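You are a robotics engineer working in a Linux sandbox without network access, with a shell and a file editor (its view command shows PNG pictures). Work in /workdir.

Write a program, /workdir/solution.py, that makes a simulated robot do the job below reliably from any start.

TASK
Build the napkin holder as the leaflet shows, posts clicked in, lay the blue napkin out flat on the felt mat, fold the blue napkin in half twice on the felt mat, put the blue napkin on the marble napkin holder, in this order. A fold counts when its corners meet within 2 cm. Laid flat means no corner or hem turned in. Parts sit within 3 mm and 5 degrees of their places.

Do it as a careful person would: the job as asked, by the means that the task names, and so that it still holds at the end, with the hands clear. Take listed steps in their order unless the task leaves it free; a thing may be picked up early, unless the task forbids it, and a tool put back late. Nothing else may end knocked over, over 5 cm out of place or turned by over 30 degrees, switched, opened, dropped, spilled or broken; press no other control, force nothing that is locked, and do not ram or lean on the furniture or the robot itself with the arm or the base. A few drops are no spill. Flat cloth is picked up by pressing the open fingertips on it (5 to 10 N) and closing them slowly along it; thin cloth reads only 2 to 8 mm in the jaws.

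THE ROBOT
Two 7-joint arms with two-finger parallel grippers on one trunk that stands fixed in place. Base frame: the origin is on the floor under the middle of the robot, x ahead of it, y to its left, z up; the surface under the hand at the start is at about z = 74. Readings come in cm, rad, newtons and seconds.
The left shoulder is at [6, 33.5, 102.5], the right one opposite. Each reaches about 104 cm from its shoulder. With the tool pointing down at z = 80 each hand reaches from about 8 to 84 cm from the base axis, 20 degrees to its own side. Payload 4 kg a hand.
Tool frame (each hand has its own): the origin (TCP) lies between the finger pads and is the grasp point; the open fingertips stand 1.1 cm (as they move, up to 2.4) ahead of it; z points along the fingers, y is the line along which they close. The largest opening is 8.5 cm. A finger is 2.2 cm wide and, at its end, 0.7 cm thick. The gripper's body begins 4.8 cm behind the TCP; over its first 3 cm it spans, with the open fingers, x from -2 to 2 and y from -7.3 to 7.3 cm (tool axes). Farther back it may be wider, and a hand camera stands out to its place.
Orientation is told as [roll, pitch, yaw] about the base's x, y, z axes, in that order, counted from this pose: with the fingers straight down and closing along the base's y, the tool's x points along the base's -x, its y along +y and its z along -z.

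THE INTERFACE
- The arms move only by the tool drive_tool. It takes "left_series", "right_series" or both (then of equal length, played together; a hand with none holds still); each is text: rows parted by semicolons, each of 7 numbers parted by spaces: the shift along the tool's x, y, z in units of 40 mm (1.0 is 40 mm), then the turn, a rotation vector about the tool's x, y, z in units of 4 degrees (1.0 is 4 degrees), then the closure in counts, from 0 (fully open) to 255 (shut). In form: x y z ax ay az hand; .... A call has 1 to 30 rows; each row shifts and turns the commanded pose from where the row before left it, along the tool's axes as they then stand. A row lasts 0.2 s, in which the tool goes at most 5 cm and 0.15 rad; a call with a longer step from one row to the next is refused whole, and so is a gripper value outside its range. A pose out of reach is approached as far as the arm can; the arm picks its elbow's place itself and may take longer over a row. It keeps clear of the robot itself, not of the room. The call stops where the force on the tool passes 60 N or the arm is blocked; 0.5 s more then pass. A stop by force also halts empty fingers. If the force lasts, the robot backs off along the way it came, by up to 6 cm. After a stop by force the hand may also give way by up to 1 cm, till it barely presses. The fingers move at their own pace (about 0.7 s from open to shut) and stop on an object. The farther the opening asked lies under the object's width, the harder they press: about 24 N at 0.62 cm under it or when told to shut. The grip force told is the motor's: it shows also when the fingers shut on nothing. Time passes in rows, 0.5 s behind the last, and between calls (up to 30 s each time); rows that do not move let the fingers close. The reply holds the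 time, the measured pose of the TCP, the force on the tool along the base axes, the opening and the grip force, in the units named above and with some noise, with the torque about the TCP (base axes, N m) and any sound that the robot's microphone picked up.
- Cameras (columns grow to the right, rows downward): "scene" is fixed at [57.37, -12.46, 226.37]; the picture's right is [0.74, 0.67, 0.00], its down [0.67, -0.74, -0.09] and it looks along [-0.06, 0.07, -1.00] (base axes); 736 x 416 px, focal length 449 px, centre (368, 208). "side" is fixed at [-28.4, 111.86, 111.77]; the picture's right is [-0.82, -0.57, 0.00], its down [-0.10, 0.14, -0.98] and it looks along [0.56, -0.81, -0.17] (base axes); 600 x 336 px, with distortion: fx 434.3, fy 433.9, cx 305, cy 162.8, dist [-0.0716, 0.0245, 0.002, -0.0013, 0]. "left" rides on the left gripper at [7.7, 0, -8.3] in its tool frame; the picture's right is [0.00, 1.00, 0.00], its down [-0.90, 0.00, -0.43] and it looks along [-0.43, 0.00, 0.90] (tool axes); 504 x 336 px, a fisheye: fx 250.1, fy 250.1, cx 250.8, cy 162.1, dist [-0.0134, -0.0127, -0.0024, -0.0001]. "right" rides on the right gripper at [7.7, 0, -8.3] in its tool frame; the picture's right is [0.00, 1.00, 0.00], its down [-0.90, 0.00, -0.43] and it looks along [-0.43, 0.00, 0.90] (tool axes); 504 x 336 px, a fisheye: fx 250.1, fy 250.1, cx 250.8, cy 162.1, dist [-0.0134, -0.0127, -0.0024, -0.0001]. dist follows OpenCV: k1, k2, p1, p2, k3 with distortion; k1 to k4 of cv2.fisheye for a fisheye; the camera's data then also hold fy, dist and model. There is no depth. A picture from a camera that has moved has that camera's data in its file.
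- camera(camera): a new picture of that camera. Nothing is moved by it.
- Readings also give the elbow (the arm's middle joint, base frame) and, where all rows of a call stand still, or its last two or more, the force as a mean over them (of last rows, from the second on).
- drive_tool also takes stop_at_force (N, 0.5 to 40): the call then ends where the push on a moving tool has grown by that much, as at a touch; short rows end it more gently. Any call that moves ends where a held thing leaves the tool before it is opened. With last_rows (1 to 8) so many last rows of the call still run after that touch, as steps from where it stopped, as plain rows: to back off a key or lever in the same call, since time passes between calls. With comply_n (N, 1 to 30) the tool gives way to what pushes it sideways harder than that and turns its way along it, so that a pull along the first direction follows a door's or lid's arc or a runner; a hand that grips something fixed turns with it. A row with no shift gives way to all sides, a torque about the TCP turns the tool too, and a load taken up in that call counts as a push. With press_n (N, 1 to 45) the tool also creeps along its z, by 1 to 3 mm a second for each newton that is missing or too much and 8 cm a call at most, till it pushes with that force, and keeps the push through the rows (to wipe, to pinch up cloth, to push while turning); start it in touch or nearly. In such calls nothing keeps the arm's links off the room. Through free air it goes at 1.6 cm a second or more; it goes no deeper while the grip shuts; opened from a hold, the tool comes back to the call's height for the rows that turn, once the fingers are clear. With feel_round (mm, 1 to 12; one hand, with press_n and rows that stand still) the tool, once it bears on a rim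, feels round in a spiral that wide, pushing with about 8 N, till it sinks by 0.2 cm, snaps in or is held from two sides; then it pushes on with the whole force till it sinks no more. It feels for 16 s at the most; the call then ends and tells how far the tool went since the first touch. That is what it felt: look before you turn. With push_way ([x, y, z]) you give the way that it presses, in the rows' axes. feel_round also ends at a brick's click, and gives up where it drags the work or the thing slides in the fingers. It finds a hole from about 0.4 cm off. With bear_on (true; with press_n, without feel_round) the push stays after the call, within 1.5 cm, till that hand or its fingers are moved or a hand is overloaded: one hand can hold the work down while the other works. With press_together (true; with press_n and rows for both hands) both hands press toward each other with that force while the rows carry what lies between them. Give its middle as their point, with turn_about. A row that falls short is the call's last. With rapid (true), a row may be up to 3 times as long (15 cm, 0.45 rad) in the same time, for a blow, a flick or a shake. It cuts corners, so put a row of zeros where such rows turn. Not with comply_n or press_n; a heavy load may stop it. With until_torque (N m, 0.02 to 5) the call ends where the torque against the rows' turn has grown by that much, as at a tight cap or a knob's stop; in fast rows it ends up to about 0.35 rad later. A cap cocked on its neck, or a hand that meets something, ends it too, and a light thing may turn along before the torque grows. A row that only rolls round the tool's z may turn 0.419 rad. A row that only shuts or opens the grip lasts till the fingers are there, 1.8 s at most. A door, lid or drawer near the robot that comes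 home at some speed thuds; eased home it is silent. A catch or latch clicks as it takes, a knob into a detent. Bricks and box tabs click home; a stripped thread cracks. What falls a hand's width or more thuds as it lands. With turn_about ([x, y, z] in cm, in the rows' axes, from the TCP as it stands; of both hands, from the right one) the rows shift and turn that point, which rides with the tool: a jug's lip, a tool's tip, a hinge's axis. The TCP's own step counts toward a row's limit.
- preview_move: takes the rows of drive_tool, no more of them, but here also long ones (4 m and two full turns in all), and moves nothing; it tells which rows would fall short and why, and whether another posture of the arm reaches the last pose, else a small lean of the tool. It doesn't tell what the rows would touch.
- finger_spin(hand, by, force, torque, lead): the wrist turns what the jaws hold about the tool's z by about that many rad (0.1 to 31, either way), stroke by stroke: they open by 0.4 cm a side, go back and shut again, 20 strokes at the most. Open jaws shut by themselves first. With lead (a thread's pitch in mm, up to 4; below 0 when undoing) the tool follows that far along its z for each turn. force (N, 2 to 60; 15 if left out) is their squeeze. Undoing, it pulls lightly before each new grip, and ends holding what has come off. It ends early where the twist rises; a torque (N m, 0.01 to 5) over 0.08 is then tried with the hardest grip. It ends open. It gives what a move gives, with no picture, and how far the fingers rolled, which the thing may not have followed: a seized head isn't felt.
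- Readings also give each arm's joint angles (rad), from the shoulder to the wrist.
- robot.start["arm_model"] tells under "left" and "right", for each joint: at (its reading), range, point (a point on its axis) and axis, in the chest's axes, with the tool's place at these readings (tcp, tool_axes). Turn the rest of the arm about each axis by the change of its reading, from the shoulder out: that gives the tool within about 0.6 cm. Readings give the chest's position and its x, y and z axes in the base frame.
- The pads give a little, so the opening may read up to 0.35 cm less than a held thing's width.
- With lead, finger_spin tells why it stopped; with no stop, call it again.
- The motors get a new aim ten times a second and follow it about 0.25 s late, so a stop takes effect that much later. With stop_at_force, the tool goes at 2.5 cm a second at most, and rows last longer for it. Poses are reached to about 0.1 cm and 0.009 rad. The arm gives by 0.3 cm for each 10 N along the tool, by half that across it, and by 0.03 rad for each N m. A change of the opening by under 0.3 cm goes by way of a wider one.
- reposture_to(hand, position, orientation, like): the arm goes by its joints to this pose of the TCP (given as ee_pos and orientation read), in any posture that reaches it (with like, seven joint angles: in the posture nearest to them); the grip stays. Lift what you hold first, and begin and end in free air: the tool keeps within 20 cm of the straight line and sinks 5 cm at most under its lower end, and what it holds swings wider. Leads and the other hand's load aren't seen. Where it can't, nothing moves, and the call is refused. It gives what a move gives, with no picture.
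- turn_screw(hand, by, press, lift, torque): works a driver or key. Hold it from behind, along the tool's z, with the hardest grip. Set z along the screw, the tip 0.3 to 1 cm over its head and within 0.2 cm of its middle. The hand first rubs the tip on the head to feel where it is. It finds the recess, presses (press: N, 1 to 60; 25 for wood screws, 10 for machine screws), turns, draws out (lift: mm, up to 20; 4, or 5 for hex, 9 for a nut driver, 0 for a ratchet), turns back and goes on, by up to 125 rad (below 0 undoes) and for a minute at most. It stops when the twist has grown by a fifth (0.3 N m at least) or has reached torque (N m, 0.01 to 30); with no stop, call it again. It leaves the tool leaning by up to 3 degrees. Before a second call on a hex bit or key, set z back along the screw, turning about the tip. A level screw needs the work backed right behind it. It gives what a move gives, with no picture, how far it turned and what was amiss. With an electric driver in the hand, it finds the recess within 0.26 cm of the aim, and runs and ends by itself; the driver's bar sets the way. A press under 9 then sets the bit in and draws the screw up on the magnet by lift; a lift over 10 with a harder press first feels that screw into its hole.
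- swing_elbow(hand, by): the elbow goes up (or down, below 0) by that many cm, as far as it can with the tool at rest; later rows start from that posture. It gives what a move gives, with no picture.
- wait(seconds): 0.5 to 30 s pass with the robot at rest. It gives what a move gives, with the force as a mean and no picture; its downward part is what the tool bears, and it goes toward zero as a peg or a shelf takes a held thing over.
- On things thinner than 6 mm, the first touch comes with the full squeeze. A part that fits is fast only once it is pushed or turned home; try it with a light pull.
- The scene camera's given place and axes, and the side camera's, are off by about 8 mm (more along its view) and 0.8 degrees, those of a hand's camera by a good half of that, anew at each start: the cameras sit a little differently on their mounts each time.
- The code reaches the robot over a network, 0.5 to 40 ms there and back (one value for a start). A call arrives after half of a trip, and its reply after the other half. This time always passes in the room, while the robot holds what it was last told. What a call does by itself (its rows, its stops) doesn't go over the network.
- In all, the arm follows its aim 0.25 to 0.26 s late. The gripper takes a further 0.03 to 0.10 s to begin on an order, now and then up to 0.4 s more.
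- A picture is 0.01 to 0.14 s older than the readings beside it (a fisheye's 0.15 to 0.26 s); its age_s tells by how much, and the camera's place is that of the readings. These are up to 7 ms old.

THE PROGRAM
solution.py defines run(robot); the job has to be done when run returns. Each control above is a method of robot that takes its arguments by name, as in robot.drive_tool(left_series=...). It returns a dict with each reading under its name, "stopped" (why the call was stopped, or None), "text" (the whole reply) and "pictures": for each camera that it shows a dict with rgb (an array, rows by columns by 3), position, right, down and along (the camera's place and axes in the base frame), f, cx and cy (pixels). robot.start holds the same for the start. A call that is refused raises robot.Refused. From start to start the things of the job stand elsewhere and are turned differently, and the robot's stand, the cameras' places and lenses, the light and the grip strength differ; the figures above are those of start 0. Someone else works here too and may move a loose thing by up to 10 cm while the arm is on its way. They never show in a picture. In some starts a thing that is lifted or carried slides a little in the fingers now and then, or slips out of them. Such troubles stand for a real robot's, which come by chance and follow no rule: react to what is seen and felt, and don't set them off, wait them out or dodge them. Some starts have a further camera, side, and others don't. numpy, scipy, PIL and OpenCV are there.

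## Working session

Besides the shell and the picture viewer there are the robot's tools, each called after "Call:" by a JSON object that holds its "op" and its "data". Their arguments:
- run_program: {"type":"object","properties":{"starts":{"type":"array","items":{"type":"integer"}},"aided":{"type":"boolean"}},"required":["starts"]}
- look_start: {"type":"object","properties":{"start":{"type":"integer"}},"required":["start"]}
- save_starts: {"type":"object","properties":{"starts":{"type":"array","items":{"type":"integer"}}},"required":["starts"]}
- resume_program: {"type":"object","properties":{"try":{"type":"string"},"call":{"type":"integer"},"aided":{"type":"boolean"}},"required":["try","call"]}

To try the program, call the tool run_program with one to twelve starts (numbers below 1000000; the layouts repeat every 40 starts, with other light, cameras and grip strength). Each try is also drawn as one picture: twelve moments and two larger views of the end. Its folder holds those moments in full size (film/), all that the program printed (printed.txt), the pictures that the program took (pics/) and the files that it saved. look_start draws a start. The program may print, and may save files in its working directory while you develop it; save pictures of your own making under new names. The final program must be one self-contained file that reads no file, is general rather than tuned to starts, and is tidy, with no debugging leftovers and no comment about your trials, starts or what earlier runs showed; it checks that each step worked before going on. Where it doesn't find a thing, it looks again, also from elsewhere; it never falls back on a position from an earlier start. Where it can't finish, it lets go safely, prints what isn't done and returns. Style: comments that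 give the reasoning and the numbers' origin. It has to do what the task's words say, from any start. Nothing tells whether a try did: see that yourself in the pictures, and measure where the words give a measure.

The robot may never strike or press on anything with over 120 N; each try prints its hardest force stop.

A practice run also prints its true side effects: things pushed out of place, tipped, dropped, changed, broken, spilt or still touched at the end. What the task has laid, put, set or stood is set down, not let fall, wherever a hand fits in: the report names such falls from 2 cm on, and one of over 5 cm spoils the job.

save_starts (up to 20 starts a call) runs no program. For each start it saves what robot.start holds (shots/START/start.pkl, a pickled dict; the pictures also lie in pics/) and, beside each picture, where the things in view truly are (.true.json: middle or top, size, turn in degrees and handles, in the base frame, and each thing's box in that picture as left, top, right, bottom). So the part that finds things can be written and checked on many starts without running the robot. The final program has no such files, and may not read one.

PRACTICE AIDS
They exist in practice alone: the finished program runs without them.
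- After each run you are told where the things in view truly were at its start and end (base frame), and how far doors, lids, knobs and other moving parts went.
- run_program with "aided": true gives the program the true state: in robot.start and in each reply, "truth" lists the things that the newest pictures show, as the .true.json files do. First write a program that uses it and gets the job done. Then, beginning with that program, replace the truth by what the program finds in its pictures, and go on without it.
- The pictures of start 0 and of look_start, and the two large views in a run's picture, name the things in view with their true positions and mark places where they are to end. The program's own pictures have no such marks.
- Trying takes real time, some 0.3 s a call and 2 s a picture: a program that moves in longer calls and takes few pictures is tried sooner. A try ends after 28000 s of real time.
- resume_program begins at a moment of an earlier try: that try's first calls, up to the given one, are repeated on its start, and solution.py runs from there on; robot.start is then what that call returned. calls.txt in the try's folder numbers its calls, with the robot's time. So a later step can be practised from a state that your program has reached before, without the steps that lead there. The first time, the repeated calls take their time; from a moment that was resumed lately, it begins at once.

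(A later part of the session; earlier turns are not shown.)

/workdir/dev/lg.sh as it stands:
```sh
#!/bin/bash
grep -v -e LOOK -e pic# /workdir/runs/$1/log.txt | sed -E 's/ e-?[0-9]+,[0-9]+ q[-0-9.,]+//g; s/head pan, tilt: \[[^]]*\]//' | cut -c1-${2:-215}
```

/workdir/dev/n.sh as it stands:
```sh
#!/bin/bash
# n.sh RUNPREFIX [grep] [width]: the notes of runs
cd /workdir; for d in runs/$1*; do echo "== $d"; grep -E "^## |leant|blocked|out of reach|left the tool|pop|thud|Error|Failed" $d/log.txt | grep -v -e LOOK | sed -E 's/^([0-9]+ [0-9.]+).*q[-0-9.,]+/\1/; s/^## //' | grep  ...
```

```bash
cd /workdir && ls -t dev/*.py | head -12; for f in m4 c25 c26; do echo "== $f"; cat dev/$f.py; done; ls runs | tail -32 | tr '\n' ' '; dev/n.sh 064 . 220; nproc
```

```text
dev/_x.py
dev/m6.py
dev/m7.py
dev/spy.py
dev/m5.py
dev/ap.py
dev/m3.py
dev/mock.py
dev/m4.py
dev/ov.py
dev/m2.py
dev/t3.py
== m4

def main(robot):
    b=restore(robot); A=b.arms; C=Cloth(b); mat=b.mat
    def corners(k):
        robot.camera(camera='scene'); P=_nap()
        return {h:max(P,key=lambda c:mat.local(c)@(k,SIDE[h])) for h in HANDS}
    def trial(name,k,kind,op,a,l,force,steps=9,pull=False):
        P=corners(k); spots={}
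        for h in HANDS:
            xy=P[h][:2]-np.array([k*a,SIDE[h]*l])
            side={'diag':heading(np.array([k,SIDE[h]]))+(math.pi if k<0 else 0),'hem':math.pi/2,'cross':0.0}[kind]
            spots[h]=(xy,level(h,at(xy,MAT_Z),side))
        A.move({h:tips(at(xy,81),ax,grip_for(op)) for h,(xy,ax) in spots.items()})
        A.move({h:tips(at(xy,76.0),ax) for h,(xy,ax) in spots.items()},speed=10)
        for h in HANDS: A.shift(h,-UP*2.8,speed=3,stop_at_force=3)
        ks=np.r_[0,0,np.linspace(0,1,steps),1,1]
        A.play({h:[(*A.aim[h],grip_for(op*(1-q))) for q in ks] for h in HANDS},press_n=force)
        low={h:A.position(h) for h in HANDS}
        A.move({h:(low[h]+UP*0.3,None) for h in HANDS},rest=2); o1=[A.opening(h) for h in HANDS]
        A.move({h:(low[h]+UP*4-at(mat.left,0)*SIDE[h]*0.7,None) for h in HANDS},speed=8,rest=2); o2=[A.opening(h) for h in HANDS]
        for h in HANDS: robot.camera(camera=h)
        F=[]
        if pull and min(o2)>0.05:
            for s in (0,0.4,0.8,1.2):
                A.move({h:(low[h]+UP*4+at(mat.left,0)*SIDE[h]*s,None) for h in HANDS},speed=3,rest=4)
                F.append((round(C.span(),1),round((A.force('right')-A.force('left'))[1]/2,1),[A.opening(h) for h in HANDS]))
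                if F[-1][1]>3 or min(F[-1][2])<0.05: break
        A.move({h:(low[h]+UP*0.5,None) for h in HANDS},speed=8)
        A.play({h:[(low[h]+UP*0.1,A.aim[h][1],grip_for(o)) for o in np.r_[0,0,0,np.linspace(0.6,op+1.2,8),op+1.2]] for h in HANDS},press_n=5)
        A.move({h:(A.position(h)+UP*6,None) for h in HANDS},rest=1)
        for h in HANDS: robot.camera(camera=h)
        Q=corners(k)
        note('TRIAL',name,k,o1,o2,F,'moved',[np.round(Q[h]-P[h],1).tolist() for h in HANDS],napkin()[-5:])
    b.rise('right',95); A.go('right',[45,-15,95],tool(0))
    for k in (1,-1):
        trial('hem3.6',k,'hem',3.6,2.9,1.5,8,pull=k>0)
        trial('hem5',k,'hem',5.0,3.6,1.5,8,pull=k>0)
        trial('diag3.6',k,'diag',3.6,2.4,2.4,8,pull=k>0)
        trial('diag5',k,'diag',5.0,2.9,2.9,8,pull=k>0)
        trial('diag3.6-14N',k,'diag',3.6,2.4,2.4,14)
        trial('diag3.6-5N',k,'diag',3.6,2.4,2.4,5)
== c25
def main(robot):
    A=Arms(robot); H='right'
    look(robot,'x','scene')
    hx,hy,_=robot.things('marble napkin holder')[0]['top']; mx,my,_=robot.things('felt mat')[0]['top']
    A.go(H,[50,-25,100],tool(60*DEG))
    G=tool(125*DEG,-15*DEG)
    socks=[(-11.75,-11.75),(-11.75,11.75),(11.75,11.75),(11.75,-11.75)]
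    posts=[(78.1,-34.2),(78.0,-39.7),(77.9,-45.2),(77.9,-50.7)]
    for c,s in zip(posts,socks):
        sd=60 if s[0]<0 else 125
        s=np.array(s)+(hx,hy)
        A.go(H,at(c,90),G,grip_for(3.0))
        A.settle(H,at(c,85),G)
        A.go(H,at(c,78.8),G,speed=8)
        A.go(H,grip=255,rest=1)
        A.shift(H,UP*12,speed=8)
        S=tool(sd*DEG,-15*DEG)
        A.go(H,at(s,91),S)
        A.settle(H,at(s,85),S)
        A.go(H,at(s,79.3),S,speed=3,stop_at_force=12); note('snap',A.heard('snap'))
        A.go(H,grip=grip_for(3.0),rest=1); A.shift(H,UP*11)
    A.go(H,[hx-5,hy,100],tool(0,20*DEG))
    for side in (-1,1):
        look(robot,'x',H)
        r=sorted([t for t in robot.things('brass rail') if t['centre'][2]<77],key=lambda t:t['centre'][1])[0]
        a=wrap(r['yaw']*DEG,math.pi); c=np.array(r['centre'][:2])+way(a)*3.2
        A.go(H,at(c,90),tool(a),grip_for(3.0))
        A.settle(H,at(c,80),tool(a))
        A.go(H,at(c,78.15),speed=6); A.go(H,grip=255,rest=1)
        A.shift(H,UP*12,speed=10)
        g=np.array([hx+3.2,hy+side*11.75])
        A.go(H,at(g,89),tool(0)); A.settle(H,at(g,86.4),tool(0))
        A.shift(H,-UP*2.6,speed=2,stop_at_force=10)
        A.go(H,grip=grip_for(3.0),rest=1); A.shift(H,UP*8)
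        A.go(H,[hx-5,hy,100],tool(0,20*DEG))
    A.go(H,[hx-12,hy+15,100],tool(0,20*DEG),0,rest=2); look(robot,'done',H); look(robot,'x','scene')
    for t in robot.things('brass rail')+robot.things('brass post'): note(t['name'],t['centre'],t['tilt'])
    note('AT',robot.n)
== c26
def spine_grip(A,S,u,a=2.8,gap=0.8):
    R='right'; op=a+gap; u3=at(u,0)
    ax=tilt(tool(heading(u)-90*DEG),u,3*DEG)
    c=S+u*(a-op/2)
    A.go(R,*tips(at(c,80),ax,grip_for(op)),rest=2)
    A.go(R,*tips(at(c,75.6),ax),speed=10); A.go(R,*tips(at(c,73.6),ax),speed=3,stop_at_force=3)
    ks=np.r_[0,0,np.linspace(0,1,9)[1:],1]
    A.play({R:[(A.aim[R][0]+u3*k*op/2*0.95,A.aim[R][1],grip_for(op*(1-k))) for k in ks]},press_n=5)
    A.go(R,A.position(R)+UP*0.3,rest=2)
def main(robot):
    A=Arms(robot); L,R='left','right'; D=DEG
    look(robot,'x','scene'); mx,my,_=robot.things('felt mat')[0]['top']; hx,hy,_=robot.things('marble napkin holder')[0]['top']
    C=rep(robot,'begin')
    A.go(L,[32,-8,97],tool(-40*D,35*D),0)
    u=np.array([0,1.]); S=np.array([53.4,-2.6])
    A.go(R,[45,-25,100],tool(0)); A.go(L,[30,25,97],tool(-40*D,35*D),0)
    spine_grip(A,S,u); p=tip(A,R); look(robot,'held',R); rep(robot,'held')
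    T=tool(0)
    A.move([{R:tips(np.array(q),T)} for q in ((hx-3,p[1]-4,75.6),(hx,p[1]-10,75.6),(hx,hy+23,75.6))],speed=6,rest=2); look(robot,'dragged',R); rep(robot,'dragged')
    note('AT',robot.n)
    def ln(a): return tilt(T,-u,a*D)
    for y,z,a in ((15,84,0),(7,84,0),(1,83,0),(-4,80,10),(-7,76.3,22)):
        A.go(R,*tips(np.array([hx,hy+y,z]),ln(a)),speed=6,rest=2); look(robot,'y%d'%y,R); rep(robot,'y%d'%y)
    A.go(R,grip=grip_for(2.0),rest=2); look(robot,'open',R); rep(robot,'open')
    A.shift(R,np.array([0,3,9.]),speed=8)
    A.go(R,[hx-14,hy,95],tool(0,20*D),0,rest=2); look(robot,'end',R)
    C=rep(robot,'end')
043_start3 043_start6 044_start6 045_start0 045_start1 045_start11 045_start12 045_start17 045_start21 045_start3 045_start5 045_start7 045_start9 046_start3 047_start3 048_start3 049_start3 050_start3 051_start3 052_start3 053_start3 054_start3 055_start3 056_start3 057_start3 058_start3 059_start3 060_start3 061_start3 062_start3 063_start3 064_start3 == runs/064_start3
MAT [47.81, 1.98] -0.10
HOLDER [43.39, -34.9] -0.24
START T[[43.2, 21.2, 74.7], [43.3, 20.8, 74.6], [43.3, 20.3, 75.5], [43.6, 20.9, 75.0]] 0.26 gaps[0.4, 0.5, 0.6, 0.8, 1.0, 1.2]
PINCHED {'l': 0.58}
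HELP T[[43.2, 21.2, 74.7], [43.3, 20.8, 74.6], [42.6, 19.4, 75.2], [43.6, 20.9, 74.9]] 0.25 gaps[0.4, 0.4, 0.5, 1.7, 1.8, 2.0]
RAISED [0.6, -0.3, -0.9] T[[43.2, 21.2, 74.7], [43.3, 20.8, 74.6], [42.6, 19.4, 75.3], [43.6, 20.9, 74.9]] 0.22 gaps[0.4, 0.4, 0.5, 1.7, 1.8, 2.0]
SHUT 0.33 [0.0, -1.4, 4.5] T[[43.2, 21.3, 74.7], [43.2, 20.8, 74.6], [42.7, 19.6, 75.3], [43.5, 21.1, 74.9]] 0.2 gaps[0.4, 0.5, 0.5, 1.5, 1.7, 1.9]
FREE T[[43.1, 21.3, 74.7], [43.2, 20.8, 74.6], [42.7, 19.6, 75.3], [43.5, 21.1, 74.9]] 0.2 gaps[0.5, 0.5, 0.5, 1.5, 1.7, 1.8] 32
DRAG 0.28 T[[43.7, 12.7, 74.7], [43.7, 12.5, 74.6], [43.3, 10.5, 75.2], [44.1, 12.4, 75.0]] 0.2 gaps[0.2, 0.6, 0.6, 2.1, 2.1, 2.3]
2
```

```bash
cd /workdir && dev/n.sh 045 'OUTLINE|PINCHED|SINGLE|LAY|DONE|FLAT|Failed|left the|blocked' 100 | sed -E 's/ T\[.*//' | awk '/^==/{print;next}{printf "%s | ", $0} /^(DONE)/{print ""}' | cut -c1-420 | head -90
```

```text
== runs/045_start0
OUTLINE 0.19 [-1.37, 38.96] [13.62, 24.66] -8.64 3.15 [119, 103, 130, 110, 117, 111] | FLAT? 0.19 20.72 3.15 False | PINCHED {'l': 0.33} | OUTLINE 0.25 [-2.53, 34.78] [13.18, 32.93] -6.42 1.89 [84, 102, 87, 79, 134] | SINGLE 27.49 150.00 off[3.5, 7.7] off[4.9, 8.0] | PINCHED {'l': 0.21} | OUTLINE 0.43 [-0.88, 28.9] [19.48, 42.53] -12.50 9.38 [94, 88, 134] | SINGLE 38.90 93.69 off[0.4, 16.9] off[3.0, 17.9] | PINCHED {
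OUTLINE 0.91 [0.23, 2.08] [35.65, 36.34] -2.82 1.94 [77, 93, 96] | FLAT? 0.91 46.13 1.94 False | PINCHED {'l': 0.22, 'r': 0.19} | LAY 0 28.92 30.42 | DONE True 373 | 
OUTLINE 0.85 [0.23, -2.03] [35.75, 36.38] 3.37 2.57 [86, 72, 85] | FLAT? 0.85 44.93 2.57 False | PINCHED {'l': 0.25, 'r': 0.21} | LAY 0 27.52 29.02 | DONE True 398 | 
OUTLINE 0.77 [0.35, 1.02] [35.39, 33.25] -0.38 3.63 [133, 82, 74] | FLAT? 0.77 42.48 3.63 True | PINCHED {'l': 0.26, 'r': 0.23} | LAY 0 27.97 29.47 | DONE True 422 | 
OUTLINE 0.72 [1.58, 1.88] [34.93, 33.7] -2.32 3.19 [132, 54, 68, 129] | FLAT? 0.72 41.76 3.19 True | PINCHED {'l': 0.28, 'r': 0.21} | LAY 0 28.37 29.87 | DONE True 446 | 
OUTLINE 0.70 [0.58, 2.01] [34.09, 32.55] -2.45 3.15 [132, 60, 60, 126] | FLAT? 0.70 41.25 3.15 True | PINCHED {'l': 0.35, 'r': 0.37} | LAY 0 27.72 29.22 | DONE True 470 | 
OUTLINE 0.66 [1.86, 1.87] [33.8, 32.1] -3.31 2.98 [131, 43, 49, 112] |     raise Failed("the napkin does not lie flat") | <run_path>.Failed: the napkin does not lie flat | == runs/045_start1
158 189.1 stopped in row 1 (right hand): the held thing left the tool | 206 246.7 stopped in row 4 (right hand): the held thing left the tool |     raise Failed("a rail is not on its posts") | <run_path>.Failed: a rail is not on its posts | == runs/045_start11
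OUTLINE 0.19 [-2.27, 36.79] [15.18, 20.76] -37.41 3.44 [121, 126, 126, 99, 104, 116] | FLAT? 0.19 20.42 3.44 False | PINCHED {'l': 0.18} | OUTLINE 0.29 [2.6, 30.91] [14.18, 40.21] -9.01 5.56 [96, 47, 124] | SINGLE 34.93 96.08 off[0.4, 4.3] off[6.0, 15.7] | PINCHED {'r': 0.1} | 248 332.7 stopped in row 8 (right hand): the held thing left the tool | DONE False 248 | 
OUTLINE 0.26 [1.17, 27.91] [13.63, 29.18] -7.76 2.34 [101, 83, 121] | FLAT? 0.26 27.95 2.34 False | PINCHED {'l': 0.1} | 268 368.0 stopped in row 3 (left hand): the held thing left the tool | DONE False 268 | 
OUTLINE 0.25 [1.09, 27.4] [13.54, 28.57] -11.34 2.33 [102, 80, 120] | FLAT? 0.25 27.43 2.33 False | PINCHED {'l': 0.68} | OUTLINE 0.47 [2.46, 27.11] [20.01, 45.3] -11.27 7.04 [127, 95, 63] | SINGLE 42.09 95.36 off[0.2, 19.7] off[2.1, 21.4] | PINCHED {'r': 0.16} | OUTLINE 0.46 [-10.44, 13.5] [33.27, 32.86] -44.03 1.28 [75, 96, 75] | PINCHED {'l': 0.2} | LAY 0 31.06 31.59 | DONE False 317 | 
OUTLINE 0.15 [1.93, 2.79] [19.07, 14.05] -3.59 2.09 [89, 73, 128, 113] | FLAT? 0.15 16.88 2.09 True | PINCHED {'l': 0.24} | OUTLINE 0.22 [2.39, 37.43] [17.31, 25.49] -24.80 4.30 [49, 80, 127, 102] | SINGLE 20.06 48.80 off[0.3, 11.8] off[4.0, 17.1] | PINCHED {'l': 0.48} | OUTLINE 0.37 [1.07, 25.92] [17.4, 45.55] -14.53 11.87 [62, 54] | SINGLE 41.73 62.23 off[0.4, 20.9] off[3.6, 23.7] | PINCHED {'r': 0.23} | OUTLINE 0.
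OUTLINE 0.17 [-2.46, 7.29] [19.47, 16.09] 1.22 3.84 [129, 125, 133, 108, 129] | FLAT? 0.17 15.78 3.84 True | PINCHED {'l': 0.49} | OUTLINE 0.28 [-0.19, 34.16] [15.48, 33.31] 7.89 3.48 [58, 96, 100, 101, 125] | SINGLE 28.75 58.18 off[1.8, 4.0] off[10.2, 18.8] | PINCHED {'l': 0.23} | OUTLINE 0.35 [0.8, 28.15] [15.49, 42.82] 6.62 9.40 [133, 82, 103, 125] | SINGLE 38.77 82.27 off[0.5, 23.1] off[5.3, 18.5] | PINCHED {'r':
OUTLINE 0.15 [-3.11, 9.09] [14.7, 18.14] 16.30 2.34 [124, 101, 116, 95] | FLAT? 0.15 15.78 2.34 True | PINCHED {'l': 0.45} | OUTLINE 0.26 [1.84, 36.13] [13.95, 29.98] 7.47 4.28 [115, 100, 66, 127] | SINGLE 23.97 115.22 off[0.2, 6.2] off[8.7, 13.8] | PINCHED {'l': 0.18} | OUTLINE 0.28 [2.93, 33.25] [14.36, 33.39] 4.70 3.59 [82, 119, 107, 132] | SINGLE 28.96 119.05 off[0.2, 10.1] off[3.3, 4.0] | PINCHED {'l': 0.2} | OU
OUTLINE 0.26 [-3.99, 10.83] [17.7, 26.89] 32.13 3.67 [66, 135, 94, 127] |     raise Failed("the napkin does not lie flat") | <run_path>.Failed: the napkin does not lie flat | == runs/045_start12
43 59.8 stopped in row 9 (right hand): the held thing left the tool | 66 89.1 stopped in row 19 (right hand): the held thing left the tool | 193 243.2 heard: thud / stopped in row 3 (right hand): the held thing left the tool |     raise Failed("a post is not clicked in") | <run_path>.Failed: a post is not clicked in | == runs/045_start17
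OUTLINE 0.17 [7.62, 38.0] [12.93, 22.88] -19.72 3.86 [117, 118, 100, 98] | FLAT? 0.17 21.84 3.86 False | PINCHED {'l': 0.11} | OUTLINE 0.41 [-7.86, 28.93] [18.58, 40.96] 5.65 4.55 [94, 121, 120, 101, 134] | SINGLE 38.49 94.46 off[0.2, 3.9] off[9.9, 14.8] | PINCHED {'r': 0.13} | DONE False 239 | 
OUTLINE 0.20 [4.55, 1.05] [21.7, 17.67] -1.23 2.81 [121, 111, 78] | FLAT? 0.20 16.58 2.81 True | PINCHED {'l': 0.2} | OUTLINE 0.33 [-5.04, 32.17] [14.86, 38.01] 0.74 4.98 [116, 101] | SINGLE 32.82 115.90 off[3.6, 8.8] off[5.6, 12.7] | PINCHED {'l': 0.25} | OUTLINE 0.31 [-7.14, 30.42] [17.21, 40.06] 2.83 3.07 [82, 122, 95] | SINGLE 35.91 82.34 off[1.5, 15.5] off[0.5, 21.6] | PINCHED {'r': 0.31} | OUTLINE 0.38 [-3.86, 
OUTLINE 0.71 [1.87, 1.11] [35.15, 30.65] -7.16 2.99 [104, 60, 120, 109] | FLAT? 0.71 40.51 2.99 True | PINCHED {'l': 0.2, 'r': 0.22} | LAY 91 23.79 25.29 | DONE True 338 | 
OUTLINE 0.80 [-0.76, 12.28] [32.84, 35.31] -2.87 2.27 [124, 122, 89, 99] | FLAT? 0.80 44.42 2.27 False | PINCHED {'l': 0.2, 'r': 0.0} | 362 580.7 stopped in row 3 (right hand): the held thing left the tool | PINCHED {'r': 0.18} | LAY 1 27.05 28.55 | DONE True 373 | 
OUTLINE 0.84 [1.8, 0.2] [35.28, 35.07] 0.44 2.28 [103, 120, 77, 125] | FLAT? 0.84 43.83 2.28 True | PINCHED {'l': 0.01, 'r': 0.2} | 396 639.1 stopped in row 3 (left hand): the held thing left the tool | PINCHED {'l': 0.43} | LAY 91 27.14 28.64 | DONE True 407 | 
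OUTLINE 0.85 [1.0, 12.8] [34.12, 35.63] 2.23 1.88 [122, 108, 104, 81] | FLAT? 0.85 46.07 1.88 False | PINCHED {'l': 0.39, 'r': 0.31} | LAY 1 28.32 29.82 | DONE True 433 | 
OUTLINE 0.78 [1.01, -0.06] [32.5, 34.47] 1.89 1.36 [111, 71, 76, 92] |     raise Failed("the napkin does not lie flat") | <run_path>.Failed: the napkin does not lie flat | == runs/045_start21
178 213.9 stopped in row 9 (right hand): the held thing left the tool | OUTLINE 0.20 [7.77, 35.87] [14.18, 24.39] -11.42 5.04 [111, 118, 121, 106] | FLAT? 0.20 23.10 5.04 False | PINCHED {'l': 0.28} | OUTLINE 0.37 [-3.48, 31.52] [17.59, 42.07] 2.29 7.28 [84, 118, 64] | SINGLE 35.15 84.21 off[0.3, 13.8] off[4.9, 16.3] | PINCHED {'r': 0.01} | 305 391.1 stopped in row 3 (right hand): the held thing left the tool | PINCH
OUTLINE 0.72 [0.75, -0.43] [35.21, 31.65] 2.83 3.59 [109, 52, 72, 94] | FLAT? 0.72 42.41 3.59 True | 356 493.9 stopped in row 3 (left hand): the held thing left the tool | PINCHED {'l': 0.0, 'r': 0.18} | PINCHED {'l': 0.0} | PINCHED {'l': 0.0} | DONE False 376 | 
OUTLINE 0.70 [1.54, 0.42] [34.94, 31.69] 3.91 3.00 [115, 51, 49, 91] | FLAT? 0.70 42.98 3.00 True | PINCHED {'l': 0.13, 'r': 0.19} | LAY 91 25.43 26.93 | 399 556.3 stopped in row 23 (left hand): the held thing left the tool | DONE False 399 | 
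OUTLINE 0.14 [1.7, 3.34] [13.99, 18.33] 43.79 2.93 [116, 112, 111] | FLAT? 0.14 16.35 2.93 True | PINCHED {'l': 0.32} | OUTLINE 0.38 [-5.22, 31.51] [21.42, 34.96] 21.96 4.07 [122, 91, 109, 54] | SINGLE 32.90 90.96 off[0.8, 12.3] off[3.5, 24.2] | PINCHED {'l': 0.18} | OUTLINE 0.29 [-4.41, 30.27] [14.79, 38.6] 5.48 5.37 [88, 113, 125, 57] | SINGLE 35.01 88.44 off[2.1, 6.9] off[10.5, 21.9] | PINCHED {'r': 0.27} | OUTLIN
OUTLINE 0.54 [1.88, 2.89] [38.61, 25.29] -5.01 2.75 [114, 57, 84, 89] | FLAT? 0.54 34.50 2.75 True | PINCHED {'l': 0.17, 'r': 0.38} | LAY 1 28.69 30.19 | DONE True 496 | 
OUTLINE 0.78 [0.85, -2.65] [33.27, 35.13] 8.14 2.67 [107, 96, 90, 101] | FLAT? 0.78 44.11 2.67 False | PINCHED {'l': 0.42, 'r': 0.41} | LAY 1 29.87 31.37 | DONE True 520 | 
OUTLINE 0.78 [3.4, -2.01] [32.73, 36.53] 9.75 1.58 [101, 82, 76, 101] |     raise Failed("the napkin does not lie flat") | <run_path>.Failed: the napkin does not lie flat | == runs/045_start3
OUTLINE 0.17 [-3.7, 38.59] [12.63, 23.85] -11.20 2.91 [121, 98, 101, 95, 129] | FLAT? 0.17 21.89 2.91 False | PINCHED {'l': 0.23} | OUTLINE 0.31 [1.27, 32.62] [16.64, 36.86] -23.15 6.51 [71, 65, 113, 67] | SINGLE 30.40 65.13 off[0.6, 10.3] off[5.0, 11.0] | PINCHED {'l': 0.67} | 257 337.7 stopped in row 4 (left hand): the held thing left the tool | DONE False 257 | 
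OUTLINE 0.33 [1.56, 33.32] [17.03, 38.71] -24.06 7.07 [74, 63, 119, 86] | FLAT? 0.33 36.24 7.07 False | PINCHED {'l': 0.24} | OUTLINE 0.36 [2.51, 26.93] [15.62, 50.07] 2.60 3.31 [126, 80, 38] | SINGLE 44.00 79.83 off[0.5, 17.8] off[2.9, 20.8] | PINCHED {'r': 0.23} | OUTLINE 0.41 [-1.84, 14.32] [23.34, 46.56] 0.79 21.22 [71, 101, 55] | PINCHED {'l': 0.17} | LAY 0 29.55 31.05 | DONE True 309 | 
OUTLINE 0.90 [-0.18, 0.97] [35.3, 36.3] -0.29 1.08 [94, 74, 88, 93] | FLAT? 0.90 48.34 1.08 True | OUTLINE 0.94 [0.6, 0.65] [35.87, 36.53] -0.32 0.73 [96, 77, 94, 98] | OUTLINE 0.97 [-0.6, 0.93] [36.42, 36.7] 0.28 1.12 [92, 87, 97, 91] | FLAT? 0.97 49.30 1.12 True | OUTLINE 0.97 [-0.45, 0.75] [36.3, 36.6] -0.00 1.69 [125, 85, 95, 122] | OUTLINE 0.96 [-1.42, 0.93] [36.45, 36.67] 1.90 1.19 [87, 85, 97, 96] | FLAT? 0.96
OUTLINE 0.91 [-2.55, 0.9] [35.58, 36.6] 0.49 2.88 [109, 85, 93, 97, 87] | FLAT? 0.91 47.16 2.88 False | OUTLINE 0.97 [-0.66, 0.71] [36.44, 36.61] 0.64 1.63 [118, 91, 96, 117] | OUTLINE 0.97 [-1.68, 1.05] [36.38, 36.76] -2.16 2.95 [94, 93, 97, 87, 113] |     raise Failed("the napkin does not lie flat") | <run_path>.Failed: the napkin does not lie flat | == runs/045_start5
OUTLINE 0.18 [5.79, 35.98] [13.85, 23.03] 7.89 4.27 [122, 104, 127, 121, 88] | FLAT? 0.18 21.18 4.27 False | PINCHED {'l': 0.23} | OUTLINE 0.31 [-5.56, 31.11] [14.2, 38.79] -18.27 7.46 [113, 97, 132, 85] | SINGLE 34.33 97.24 off[0.3, 11.1] off[1.4, 10.3] | PINCHED {'r': 0.02} | PINCHED {'r': 0.18} | OUTLINE 0.46 [-8.85, 14.47] [29.44, 30.79] 43.09 2.20 [117, 95, 88] | PINCHED {'l': 0.2} | LAY 0 27.56 29.06 | DONE Tru
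OUTLINE 0.78 [-0.1, -0.19] [34.9, 34.03] -2.23 3.77 [97, 49, 92, 93] | FLAT? 0.78 44.48 3.77 True | PINCHED {'l': 0.14, 'r': 0.16} | LAY 90 27.63 29.13 | 298 433.2 stopped in row 22 (left hand): the held thing left the tool | DONE False 298 | 
OUTLINE 0.16 [-0.11, 3.12] [14.94, 18.17] 43.56 3.31 [131, 110, 117, 121, 104, 122] | FLAT? 0.16 17.79 3.31 True | PINCHED {'l': 0.21} | OUTLINE 0.38 [-5.37, 28.09] [19.62, 44.35] -7.90 4.06 [114, 90, 128, 58] | SINGLE 40.68 89.51 off[1.1, 12.5] off[3.6, 30.0] | PINCHED {'r': 0.19} | OUTLINE 0.45 [-11.45, 14.1] [31.98, 35.94] 43.54 2.82 [93, 101, 59] | PINCHED {'l': 0.07} | LAY 0 29.07 30.57 | 351 543.8 stopped in ro
OUTLINE 0.19 [-1.59, 8.99] [13.93, 22.02] 37.94 2.26 [101, 104, 99, 121, 115, 111] | FLAT? 0.19 20.94 2.26 True | PINCHED {'l': 0.33} | OUTLINE 0.25 [-7.66, 29.42] [12.82, 43.07] 7.80 7.10 [115, 119, 50, 65, 75] | SINGLE 37.32 50.06 off[1.0, 18.5] off[3.6, 21.8] | PINCHED {'l': 0.21} | OUTLINE 0.26 [-4.55, 28.31] [13.96, 44.7] -10.31 7.08 [124, 54, 49] | SINGLE 40.11 54.00 off[0.7, 19.8] off[3.5, 23.1] | PINCHED {'l'
OUTLINE 0.16 [-2.32, 6.57] [13.95, 20.19] -13.33 3.35 [130, 113, 119, 126] | FLAT? 0.16 19.61 3.35 True | PINCHED {'l': 0.15} | OUTLINE 0.25 [-5.85, 35.62] [14.46, 36.52] -7.12 7.67 [104, 76, 32, 89] | SINGLE 27.82 103.80 off[1.9, 12.0] off[4.7, 10.4] | PINCHED {'l': 0.16} | OUTLINE 0.29 [-3.15, 31.66] [14.41, 38.83] 7.53 4.93 [123, 132, 78] | SINGLE 33.44 122.77 off[2.3, 15.0] off[2.7, 19.1] | PINCHED {'l': 0.07} | 
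OUTLINE 0.28 [-4.39, 31.33] [13.25, 39.02] 14.69 4.38 [117, 106, 99] | FLAT? 0.28 35.28 4.38 False | PINCHED {'l': 0.16} | OUTLINE 0.33 [-7.71, 29.2] [16.35, 41.41] 11.24 9.49 [100, 133, 80] | SINGLE 36.81 99.98 off[0.4, 12.8] off[1.4, 17.3] | PINCHED {'r': 0.02} | PINCHED {'r': 0.16} | OUTLINE 0.43 [-9.55, 13.93] [30.76, 30.01] -44.39 1.86 [90, 95, 108] | PINCHED {'l': 0.22} | LAY 0 28.43 29.93 | DONE True 563 | 
OUTLINE 0.87 [0.11, -0.52] [35.53, 35.29] -1.23 1.51 [101, 65, 75, 114] |     raise Failed("the napkin does not lie flat") | <run_path>.Failed: the napkin does not lie flat | == runs/045_start7
OUTLINE 0.17 [-4.04, 34.59] [14.06, 21.49] -4.86 3.22 [120, 115, 129, 96, 125] | FLAT? 0.17 18.63 3.22 False | PINCHED {'l': 0.19} | OUTLINE 0.25 [-5.78, 32.77] [12.89, 34.93] -10.90 4.69 [128, 95, 111, 74] | SINGLE 30.62 95.31 off[0.5, 6.9] off[1.8, 10.9] | PINCHED {'l': 0.0} | PINCHED {'l': 0.12} | OUTLINE 0.37 [-6.73, 28.04] [17.97, 42.04] 7.35 6.91 [70, 113, 67] | SINGLE 39.56 70.01 off[1.2, 12.1] off[3.9, 26.7] 
OUTLINE 0.54 [0.14, -0.35] [35.24, 34.46] -2.93 2.19 [130, 94, 73, 94] | FLAT? 0.54 36.74 2.19 True | PINCHED {'l': 0.0, 'r': 0.24} | PINCHED {'l': 0.11} | LAY -1 28.83 30.33 | DONE False 326 | 
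OUTLINE 0.15 [-3.29, 7.62] [17.22, 15.1] 31.31 2.00 [105, 134, 119, 87, 123] | FLAT? 0.15 16.12 2.00 True | PINCHED {'l': 0.18} | OUTLINE 0.31 [-3.56, 32.34] [15.9, 38.26] -8.40 8.11 [127, 96, 77] | SINGLE 32.21 95.58 off[0.5, 3.1] off[5.3, 10.7] | PINCHED {'l': 0.15} | OUTLINE 0.28 [-5.44, 31.33] [13.17, 37.81] -15.73 4.59 [92, 90] | SINGLE 33.62 91.95 off[9.2, 13.9] off[0.4, 1.8] | PINCHED {'l': 0.0} | PINCHED {'l'
OUTLINE 0.27 [-4.14, 30.43] [12.17, 39.34] -5.36 4.83 [86, 47] | FLAT? 0.27 38.24 4.83 False | PINCHED {'l': 0.22} | OUTLINE 0.30 [-5.82, 31.18] [12.38, 39.58] -6.87 3.83 [117, 95, 131, 88] | SINGLE 34.13 95.18 off[6.0, 16.7] off[0.2, 1.6] | PINCHED {'r': 0.31} | OUTLINE 0.31 [-6.11, 13.61] [17.21, 37.83] -1.13 2.91 [90, 118, 104, 37] | PINCHED {'l': 0.0} | 445 732.3 stopped in row 3 (left hand): the held thing left 
OUTLINE 0.53 [0.51, -0.57] [36.44, 23.67] -6.99 2.65 [96, 111, 128, 75, 123] | FLAT? 0.53 36.95 2.65 True | PINCHED {'l': 0.27, 'r': 0.15} | LAY -1 29.81 31.31 | DONE True 491 | 
OUTLINE 0.60 [6.3, 0.91] [26.28, 35.28] -7.52 1.91 [98, 101, 93, 102] | FLAT? 0.60 39.46 1.91 True | PINCHED {'l': 0.0, 'r': 0.19} | PINCHED {'l': 0.09} | LAY 89 26.64 28.14 | 524 876.9 stopped in row 21 (left hand): the held thing left the tool | DONE False 524 | 
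OUTLINE 0.16 [2.9, -0.05] [14.01, 21.03] -11.84 4.57 [112, 134, 128, 121, 53, 126] |     raise Failed("the napkin does not lie flat") | <run_path>.Failed: the napkin does not lie flat | == runs/045_start9
44 62.9 stopped in row 7 (right hand): the held thing left the tool | 64 85.8 stopped in row 2 (right hand): the held thing left the tool | OUTLINE 0.18 [1.56, 36.71] [14.46, 24.13] -25.64 6.09 [123, 101, 130, 104, 123] | FLAT? 0.18 22.38 6.09 False | PINCHED {'l': 0.24} | OUTLINE 0.31 [-3.71, 34.97] [14.38, 35.2] -11.09 5.64 [110, 115, 133, 91] | SINGLE 28.57 115.21 off[2.1, 10.3] off[3.1, 8.8] | PINCHED {'l': 0.07}
OUTLINE 0.33 [-3.57, 34.41] [15.31, 35.46] -9.44 3.74 [113, 110, 133, 109] | FLAT? 0.33 29.41 3.74 False | PINCHED {'l': 0.16} | OUTLINE 0.17 [-2.11, 40.37] [17.35, 17.3] -38.00 2.29 [96, 132, 105, 96] | SINGLE 16.83 95.95 off[0.4, 0.6] off[15.9, 18.1] | PINCHED {'l': 0.08} | 357 476.7 stopped in row 11 (left hand): the held thing left the tool | DONE False 357 | 
OUTLINE 0.18 [-1.51, 41.04] [18.09, 19.12] -34.26 1.60 [98, 129, 89, 98] | FLAT? 0.18 18.48 1.60 False | PINCHED {'l': 0.19} | OUTLINE 0.37 [-2.07, 28.07] [21.49, 39.89] -19.51 7.04 [124, 98, 128, 57] | SINGLE 39.05 98.25 off[0.3, 11.3] off[2.8, 31.2] | PINCHED {'r': 0.14} | OUTLINE 0.18 [-9.93, 13.82] [9.33, 41.04] -2.38 5.03 [84, 38, 128] | PINCHED {'l': 0.42} | LAY 0 20.40 21.90 | 405 578.0 stopped in row 11 (righ
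OUTLINE 0.15 [1.59, 4.28] [15.2, 17.13] 35.76 2.73 [74, 78, 100] | FLAT? 0.15 17.76 2.73 True | PINCHED {'l': 0.3} | OUTLINE 0.37 [-3.37, 30.83] [17.18, 38.86] 11.42 3.48 [98, 104] | SINGLE 33.42 97.86 off[0.3, 19.0] off[1.5, 17.2] | PINCHED {'l': 0.13} | OUTLINE 0.42 [-3.89, 27.07] [20.53, 41.37] 22.69 6.68 [127, 83] | SINGLE 39.52 126.98 off[2.3, 11.0] off[3.9, 25.7] | PINCHED {'l': 0.16} | OUTLINE 0.49 [0.34, 28.9
OUTLINE 0.27 [9.21, 7.17] [27.23, 18.03] -12.01 3.77 [130, 79, 124, 115] | FLAT? 0.27 25.00 3.77 False | PINCHED {'l': 0.17} | OUTLINE 0.31 [-0.97, 25.77] [16.38, 45.95] -9.75 9.08 [123, 53, 134, 57] | SINGLE 42.58 52.62 off[0.6, 15.8] off[1.5, 28.6] | PINCHED {'l': 0.46} | OUTLINE 0.24 [-3.16, 26.85] [13.04, 43.6] -3.25 7.66 [59, 121, 117, 49] | SINGLE 40.47 58.73 off[0.6, 17.6] off[3.5, 25.8] | PINCHED {'l': 0.23} 
OUTLINE 0.53 [-0.5, 1.69] [37.74, 23.41] -3.34 2.78 [116, 29, 93, 77] | FLAT? 0.53 37.60 2.78 True | PINCHED {'l': 0.26, 'r': 0.24} | LAY 0 31.01 31.59 | DONE True 618 | 
OUTLINE 0.78 [3.39, -2.35] [32.24, 36.76] 8.87 1.74 [94, 97, 85, 117] |     raise Failed("the napkin does not lie flat") | <run_path>.Failed: the napkin does not lie flat | 
```

```bash
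cd /workdir && ls runs/045_start1 runs/045_start1/pics | head -20; cat runs/045_start1/printed.txt | tail -20 | cut -c1-300; sed -n '/^14[6-9] /,$p' runs/045_start1/log.txt | grep -v -e LOOK -e ' wait ' | sed -E 's/ e-?[0-9]+,[0-9]+ q[-0-9.,]+//' | cut -c1-190 | awk 'NR<=62'
```

```text
runs/045_start1:
calls.txt
film
film.png
log.txt
pics
pics.pkl
printed.txt
solution.py

runs/045_start1/pics:
000_left.json
000_left.png
000_right.json
000_right.png
000_scene.json
000_scene.png
000_side.json
000_side.png
010_right.json
Traceback (most recent call last):
  File "solution.py", line 1767, in run
    try: main(s)
         ~~~~^^^
  File "solution.py", line 1794, in main
    b=Bench(robot); b.get_ready(); b.survey(); Builder(b).build(); note('BUILT',robot.n)
                                               ~~~~~~~~~~~~~~~~^^
  File "solution.py", line 956, in build
    raise Failed("a rail is not on its posts")
<run_path>.Failed: a rail is not on its posts

146 pic#25 right ([[64.8, 30.7, 74.3], [72.5, 20.6, 74.2], [68.6, 38.1, 77.1], [67.8, 43.5, 74.1]], 0.19)
## RAILS [[63.01, -22.79], [56.52, -2.04]] T[[63.0, -22.7, 75.0], [56.7, -2.1, 75.0]]
147 177.6 (195) drive  | R [66.09, -22.33, 89.0] [-0.2, -0.1, -170.4] F[-0.1, -0.1, 0.6] o3.02/0 
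149 pic#26 right ([[64.8, 30.7, 74.3], [72.5, 20.6, 74.2], [68.6, 38.1, 77.1], [67.8, 43.5, 74.1]], 0.19)
## CLOSE [[62.93, -22.73]] T[63.0, -22.7, 75.0]
150 180.8 (199) drive  | R [66.25, -22.15, 78.97] [-0.1, -0.2, -170.9] F[0.3, -0.9, 0.7] o3.02/0 
151 181.5 (200) drive  | R [66.13, -22.17, 78.96] [-0.1, -0.1, -171.0] F[-0.4, -0.3, 0.0] o3.02/0 
152 182.2 (200) drive  | R [66.12, -22.26, 78.97] [0.2, 0.0, -171.4] F[-0.4, -0.1, 0.1] o3.02/0 
153 182.9 (201) drive  | R [66.11, -22.24, 78.92] [0.2, -0.1, -171.3] F[-0.8, 0.4, 0.7] o3.02/0 
154 184.8 (203) drive {'stop_at_force': 3} | R [66.1, -22.26, 76.84] [0.2, 0.0, -171.3] F[-0.3, -0.1, 0.7] o3.02/0 stopped in row 6 (right hand): FORCE
155 185.5 (203) drive  | R [66.09, -22.24, 76.95] [0.2, 0.0, -171.3] F[0.6, -0.4, -0.5] o3.02/0 
156 186.8 (205) drive  | R [66.1, -22.23, 76.96] [0.2, 0.0, -171.3] F[-0.7, 1.3, 2.9] o0.80/30 
157 188.4 (207) drive  | R [66.06, -22.41, 87.06] [0.2, 0.0, -171.3] F[-0.3, -0.2, -0.5] o0.01/22 
158 189.1 (208) drive  | R [66.14, -22.49, 87.06] [0.3, 0.0, -171.4] F[0.3, -1.5, 0.7] o0.01/23 stopped in row 1 (right hand): the held thing left the tool
160 pic#27 right ([[64.8, 30.7, 74.3], [72.5, 20.6, 74.2], [68.6, 38.1, 77.1], [67.8, 43.5, 74.1]], 0.19)
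## HELD False False T[62.9, -22.7, 75.0]
161 191.4 (219) drive  | R [66.09, -22.39, 87.02] [0.2, 0.0, -171.3] F[-0.3, 1.0, 0.0] o3.00/0 
162 192.2 (219) drive  | R [66.2, -22.41, 89.87] [0.2, 0.0, -171.3] F[0.4, -0.2, -1.0] o3.00/0 
163 195.4 (221) drive  | R [42.1, -50.94, 89.82] [6.2, 13.6, -178.8] F[0.9, 0.1, -0.3] o3.00/0 
165 pic#28 right ([[64.8, 30.7, 74.3], [72.5, 20.6, 74.2], [68.6, 38.1, 77.1], [67.8, 43.5, 74.1]], 0.19)
## HEAD [[46.91, -51.15]] T[46.8, -51.7, 79.5]
166 199.0 (225) drive  | R [65.21, -50.84, 89.79] [4.2, 14.4, -179.4] F[-0.3, 0.0, 0.0] o3.00/0 
168 pic#29 right ([[64.8, 30.7, 74.3], [72.5, 20.6, 74.2], [68.6, 38.1, 77.1], [67.8, 43.5, 74.1]], 0.19)
## HEAD [[70.21, -51.22]] T[70.2, -51.7, 79.5]
169 203.9 (230) drive  | R [61.2, -6.01, 107.99] [0.1, 10.0, 179.4] F[0.4, 0.0, -0.5] o8.52/0 
171 pic#30 right ([[64.8, 30.7, 74.3], [72.5, 20.6, 74.2], [68.6, 38.1, 77.1], [67.8, 43.5, 74.1]], 0.19)
## RAILS [[62.88, -22.83], [56.56, -2.03]] T[[62.9, -22.7, 75.0], [56.7, -2.1, 75.0]]
172 207.8 (234) drive  | R [66.28, -22.28, 88.92] [-0.3, -0.3, -170.4] F[-0.2, 0.0, 0.8] o3.01/0 
174 pic#31 right ([[64.8, 30.7, 74.3], [72.5, 20.6, 74.2], [68.6, 38.1, 77.1], [67.8, 43.5, 74.1]], 0.19)
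## CLOSE [[62.83, -22.73]] T[62.9, -22.7, 75.0]
175 211.9 (239) drive  | R [66.14, -22.09, 79.01] [-0.1, -0.1, -170.8] F[0.2, 0.5, 0.6] o3.01/0 
176 212.6 (240) drive  | R [65.99, -22.19, 78.96] [-0.1, -0.1, -170.8] F[-1.1, 0.2, -0.6] o3.01/0 
177 214.5 (241) drive {'stop_at_force': 3} | R [65.98, -22.08, 76.86] [0.0, -0.1, -170.8] F[0.3, 0.9, 0.2] o3.01/0 stopped in row 6 (right hand): FORCE
178 215.2 (242) drive  | R [65.97, -22.1, 76.95] [0.0, -0.1, -170.8] F[0.3, 1.1, -0.1] o3.01/0 
179 216.5 (243) drive  | R [65.92, -22.04, 76.97] [0.0, -0.1, -170.8] F[0.0, 0.4, 0.7] o0.81/30 
180 218.1 (245) drive  | R [65.96, -22.32, 86.84] [-0.1, -0.1, -170.9] F[0.1, -0.1, -2.3] o0.81/30 
181 221.1 (249) drive  | R [61.54, -47.74, 86.8] [0.0, 0.2, 179.7] F[0.6, 0.4, -1.5] o0.81/30 
183 pic#32 right ([[64.8, 30.7, 74.3], [72.5, 20.6, 74.2], [68.6, 38.1, 77.1], [67.8, 43.5, 74.1]], 0.19)
## HELD [58.59, -47.7, 84.37] [1.0, -0.0, -0.01] T[58.5, -47.7, 84.5]
## FAR [[70.18, -51.57]] [70.21, -51.22]
184 224.2 (254) drive  | R [61.45, -51.26, 87.36] [0.0, 0.2, 179.7] F[1.3, -0.3, -1.6] o0.81/30 
185 224.9 (255) drive  | R [61.5, -51.28, 86.76] [0.0, 0.2, 179.7] F[0.4, 0.1, -1.8] o0.81/30 
186 226.5 (257) drive {'stop_at_force': 8} | R [61.4, -51.29, 85.81] [0.1, -0.2, 179.7] F[0.1, 0.0, 0.7] o0.81/30 stopped in row 5 (right hand): FORCE
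## ON 1.09 T[58.3, -51.3, 83.7]
187 227.8 (259) drive  | R [61.49, -51.27, 88.33] [-0.1, 0.1, 179.7] F[0.0, 0.6, -1.7] o0.81/30 
188 229.4 (262) drive  | R [61.47, -47.73, 87.35] [-0.1, 0.1, 179.7] F[1.0, 0.5, -0.9] o0.81/30 
190 pic#33 right ([[64.8, 30.7, 74.3], [72.5, 20.6, 74.2], [68.6, 38.1, 77.1], [67.8, 43.5, 74.1]], 0.19)
## HELD [58.49, -47.67, 84.89] [1.0, -0.0, 0.01] T[58.4, -47.7, 85.2]
## FAR [[70.17, -51.6]] [70.21, -51.22]
191 232.5 (268) drive  | R [61.81, -51.34, 87.32] [-0.2, 0.5, 179.7] F[-0.5, -0.9, -0.4] o0.81/29 
192 233.2 (269) drive  | R [61.79, -51.24, 86.76] [-0.2, 0.5, 179.7] F[-0.1, 0.3, -1.5] o0.81/30 
193 234.0 (270) drive  | R [61.85, -51.2, 86.77] [0.1, 0.1, 179.7] F[0.3, -0.2, -2.3] o0.81/30 
194 235.6 (272) drive {'stop_at_force': 8} | R [61.78, -51.09, 85.81] [0.1, -0.1, 179.7] F[-0.3, 0.8, 0.3] o0.81/29 stopped in row 5 (right hand): FORCE
## ON 1.09 T[58.7, -51.1, 83.7]
195 236.7 (273) drive  | R [61.76, -51.11, 88.32] [0.1, 0.0, 179.7] F[-0.1, -0.5, -2.4] o0.81/30 
196 237.6 (275) drive  | R [61.43, -47.7, 87.43] [0.2, 0.1, -179.8] F[0.2, 0.3, -1.4] o0.81/30 
198 pic#34 right ([[64.8, 30.7, 74.3], [72.5, 20.6, 74.2], [68.6, 38.1, 77.1], [67.8, 43.5, 74.1]], 0.19)
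## HELD [58.51, -47.69, 84.84] [1.0, -0.0, 0.02] T[58.4, -47.7, 85.1]
## FAR [[70.19, -51.58]] [70.21, -51.22]
199 239.9 (279) drive  | R [61.28, -51.38, 87.62] [0.0, 0.1, -179.9] F[0.3, -1.4, -1.2] o0.81/30 
200 240.6 (281) drive  | R [61.36, -51.43, 87.0] [0.2, -0.2, -179.6] F[0.9, -1.5, 0.4] o0.81/30 
201 241.3 (283) drive  | R [61.33, -51.34, 87.07] [0.2, 0.1, -179.5] F[2.4, -2.1, 0.0] o0.81/30 
```

```bash
cd /workdir && grep -v -e LOOK -e ' wait ' runs/045_start12/log.txt | sed -E 's/ e-?[0-9]+,[0-9]+ q[-0-9.,]+//' | grep -B3 -A2 'left the tool' | cut -c1-230; echo; grep -v -e LOOK -e ' wait ' runs/045_start9/log.txt | sed -E 's/ e-?[0-9]+,[0-9]+ q[-0-9.,]+//' | grep -B3 'left the tool' | head -9| cut -c1-230; echo; grep -v -e LOOK -e ' wait ' runs/045_start21/log.txt | sed -E 's/ e-?[0-9]+,[0-9]+ q[-0-9.,]+//' | sed -n '/^17[6-9] /,/BUILT/p' | grep -E '^##|stopped|heard' | cut -c1-200
```

```text
40 54.2 (53) drive  | R [76.75, -32.04, 78.87] [0.0, -14.9, -54.9] F[0.0, 0.1, -0.2] o1.34/20 
41 56.2 (56) drive {'stop_at_force': 12} | R [76.81, -31.93, 81.93] [-0.1, -14.9, -54.8] F[0.6, 0.1, -0.5] o1.34/20 
42 57.6 (57) drive  | R [70.31, -39.96, 81.78] [0.0, -15.0, -54.8] F[0.5, 0.1, -0.2] o1.34/20 
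43 59.8 (60) drive  | R [54.8, -52.44, 82.37] [-0.2, -13.3, -104.4] F[-1.4, -2.9, -0.7] o0.02/16 stopped in row 9 (right hand): the held thing left the tool
45 pic#10 right ([[59.8, 29.9, 74.3], [66.8, 19.0, 74.2], [68.4, 38.5, 76.7], [65.8, 42.3, 74.1]], 0.2)
46 62.2 (64) drive  | R [54.96, -52.13, 82.37] [-0.1, -13.1, -103.9] F[-0.3, -0.1, 0.6] o2.99/0 
--
63 82.8 (86) drive  | R [62.85, -47.6, 78.06] [0.0, 0.1, -94.9] F[-0.6, -0.1, 0.3] o1.33/20 
64 83.7 (87) drive  | R [62.84, -47.61, 81.94] [0.0, 0.1, -94.9] F[-0.6, 0.1, -1.4] o1.33/20 
65 84.8 (89) drive  | R [58.45, -44.98, 82.03] [0.2, 0.1, -94.9] F[-0.8, -0.1, 0.4] o1.33/20 
66 89.1 (94) drive  | R [58.5, -44.93, 80.38] [-0.4, 0.1, 129.5] F[-0.3, 0.4, -0.1] o0.00/16 stopped in row 19 (right hand): the held thing left the tool
67 90.4 (95) drive {'stop_at_force': 2.5} | R [58.48, -44.99, 79.29] [-0.3, 0.1, 129.5] F[-0.7, -0.8, 1.3] o0.00/16 stopped in row 4 (right hand): FORCE
68 91.8 (96) drive  | R [58.48, -44.99, 79.29] [-0.3, 0.1, 129.5] F[-0.3, -0.2, 0.1] o3.00/0 
--
190 237.5 (268) drive  | R [78.21, -48.45, 78.78] [0.1, -15.1, -54.9] F[-0.1, -0.8, -1.0] o1.37/20 
191 239.2 (270) drive {'stop_at_force': 12} | R [78.37, -48.42, 81.83] [0.1, -15.1, -54.9] F[-0.5, 0.0, -0.7] o1.37/20 
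192 241.1 (272) drive  | R [70.44, -48.53, 81.5] [0.1, -15.1, -54.9] F[-0.9, 0.5, -0.6] o1.37/20 
193 243.2 (275) drive  | R [66.9, -55.73, 82.54] [-0.1, -15.0, -54.9] F[0.8, -0.2, 0.3] o0.00/16 heard: thud / stopped in row 3 (right hand): the held thing left the tool
195 pic#31 right ([[59.8, 29.9, 74.3], [66.8, 19.0, 74.2], [68.4, 38.5, 76.7], [65.8, 42.3, 74.1]], 0.2)
196 245.7 (278) drive  | R [66.89, -55.72, 82.53] [-0.1, -15.0, -54.9] F[0.3, 0.0, 1.3] o3.02/0 

41 57.1 (55) drive  | R [67.65, -37.74, 78.75] [0.2, -14.6, -55.1] F[-0.3, -0.2, 1.1] o1.35/32 
42 59.8 (58) drive {'stop_at_force': 12} | R [67.55, -37.73, 81.79] [0.1, -14.6, -55.1] F[0.7, 0.4, -1.3] o1.35/31 
43 61.1 (60) drive  | R [60.05, -44.77, 81.79] [0.3, -14.6, -55.1] F[-0.4, 1.1, -0.6] o1.35/32 
44 62.9 (63) drive  | R [48.83, -53.79, 82.27] [0.1, -12.6, -91.6] F[0.5, 0.2, -0.1] o0.02/23 stopped in row 7 (right hand): the held thing left the tool
--
61 82.5 (86) drive  | R [51.78, -50.85, 78.17] [0.1, 0.0, -86.4] F[-1.0, 0.2, -0.3] o3.04/0 
62 83.8 (87) drive  | R [51.78, -50.85, 78.17] [0.1, 0.0, -86.4] F[0.3, -0.3, 0.3] o1.31/32 
63 84.7 (88) drive  | R [51.91, -50.97, 82.1] [0.1, 0.0, -86.4] F[0.2, 0.9, -0.5] o0.69/1 
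64 85.8 (90) drive  | R [49.33, -50.18, 82.03] [0.1, 0.0, -86.4] F[0.4, 0.9, -0.1] o0.00/24 stopped in row 2 (right hand): the held thing left the tool

176 210.5 (239) drive {'stop_at_force': 8} | R [51.66, -61.27, 85.14] [0.1, 0.2, -178.5] F[2.0, -1.3, 0.5] o0.80/22 stopped in row 6 (right hand): FORCE
## ON 0.63 T[48.4, -61.4, 83.0]
178 213.9 (244) drive  | R [52.22, -40.9, 87.54] [0.7, -0.2, -177.3] F[0.0, 2.9, -0.5] o0.00/18 stopped in row 9 (right hand): the held thing left the tool
180 218.9 (248) drive {'stop_at_force': 2.5} | R [53.06, -13.53, 76.88] [0.0, 0.0, -178.9] F[-0.7, 0.5, 1.5] o0.00/19 stopped in row 8 (right hand): FORCE
## HEAD [] T[38.8, -59.2, 79.5]
## HOLDER [50.49, -47.4] 0.24 T[[50.5, -47.5, 75.5]]
## HEAD [[38.8, -59.24]] T[38.8, -59.2, 79.5]
## HEAD [[62.27, -59.24]] T[62.2, -59.2, 79.5]
## RAILS [[56.39, -22.2]] T[[44.5, -49.3, 76.2], [56.4, -22.2, 75.0]]
## CLOSE [[56.44, -22.25]] T[56.4, -22.2, 75.0]
204 250.9 (277) drive {'stop_at_force': 3} | R [59.59, -22.74, 76.87] [-0.1, -0.1, 170.5] F[-0.4, -0.2, -0.4] o2.94/0 stopped in row 6 (right hand): FORCE
## HELD [50.4, -55.88, 84.91] [1.0, 0.0, 0.01] T[50.4, -55.8, 85.0]
## FAR [[62.28, -59.22]] [62.27, -59.24]
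215 264.2 (295) drive {'stop_at_force': 8} | R [53.72, -59.17, 84.27] [0.1, 0.1, 179.7] F[0.4, 0.5, 0.4] o0.79/23 stopped in row 7 (right hand): FORCE
## ON -0.09 T[50.5, -59.2, 82.3]
## HEAD [[38.81, -35.83]] T[38.8, -35.8, 79.5]
## HEAD [[62.23, -35.85]] T[62.2, -35.8, 79.5]
## RAILS [[44.54, -49.29]] T[[44.5, -49.3, 76.2], [50.5, -59.2, 82.3]]
## CLOSE [[44.32, -49.47]] T[44.5, -49.3, 76.2]
236 288.9 (321) drive {'stop_at_force': 3} | R [46.78, -47.36, 77.97] [0.2, 0.2, -138.6] F[0.1, 0.3, 0.6] o2.99/0 stopped in row 6 (right hand): FORCE
## HELD [52.05, -39.41, 86.22] [1.0, 0.0, 0.01] T[50.8, -39.3, 85.2]
## FAR [[62.21, -35.81]] [62.23, -35.85]
246 299.7 (335) drive {'stop_at_force': 8} | R [52.19, -35.8, 84.99] [0.0, -0.1, 180.0] F[-1.3, 0.4, -1.5] o1.01/22 stopped in row 3 (right hand): FORCE
## ON 1.90 T[49.2, -35.8, 83.4]
## HELD [51.09, -39.33, 85.05] [1.0, 0.0, 0.02] T[49.4, -39.3, 84.1]
## FAR [[62.24, -35.83]] [62.23, -35.85]
254 307.0 (347) drive {'stop_at_force': 8} | R [51.98, -35.77, 84.45] [-0.2, -0.1, 180.0] F[0.2, -0.4, -1.5] o1.01/23 stopped in row 4 (right hand): FORCE
## ON 1.45 T[49.1, -35.8, 82.9]
## HELD [50.69, -39.33, 84.82] [1.0, 0.0, 0.03] T[48.8, -39.3, 84.0]
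## FAR [[62.26, -35.8]] [62.23, -35.85]
## ON -0.66 T[48.5, -35.7, 81.4]
## BUILT 264
```

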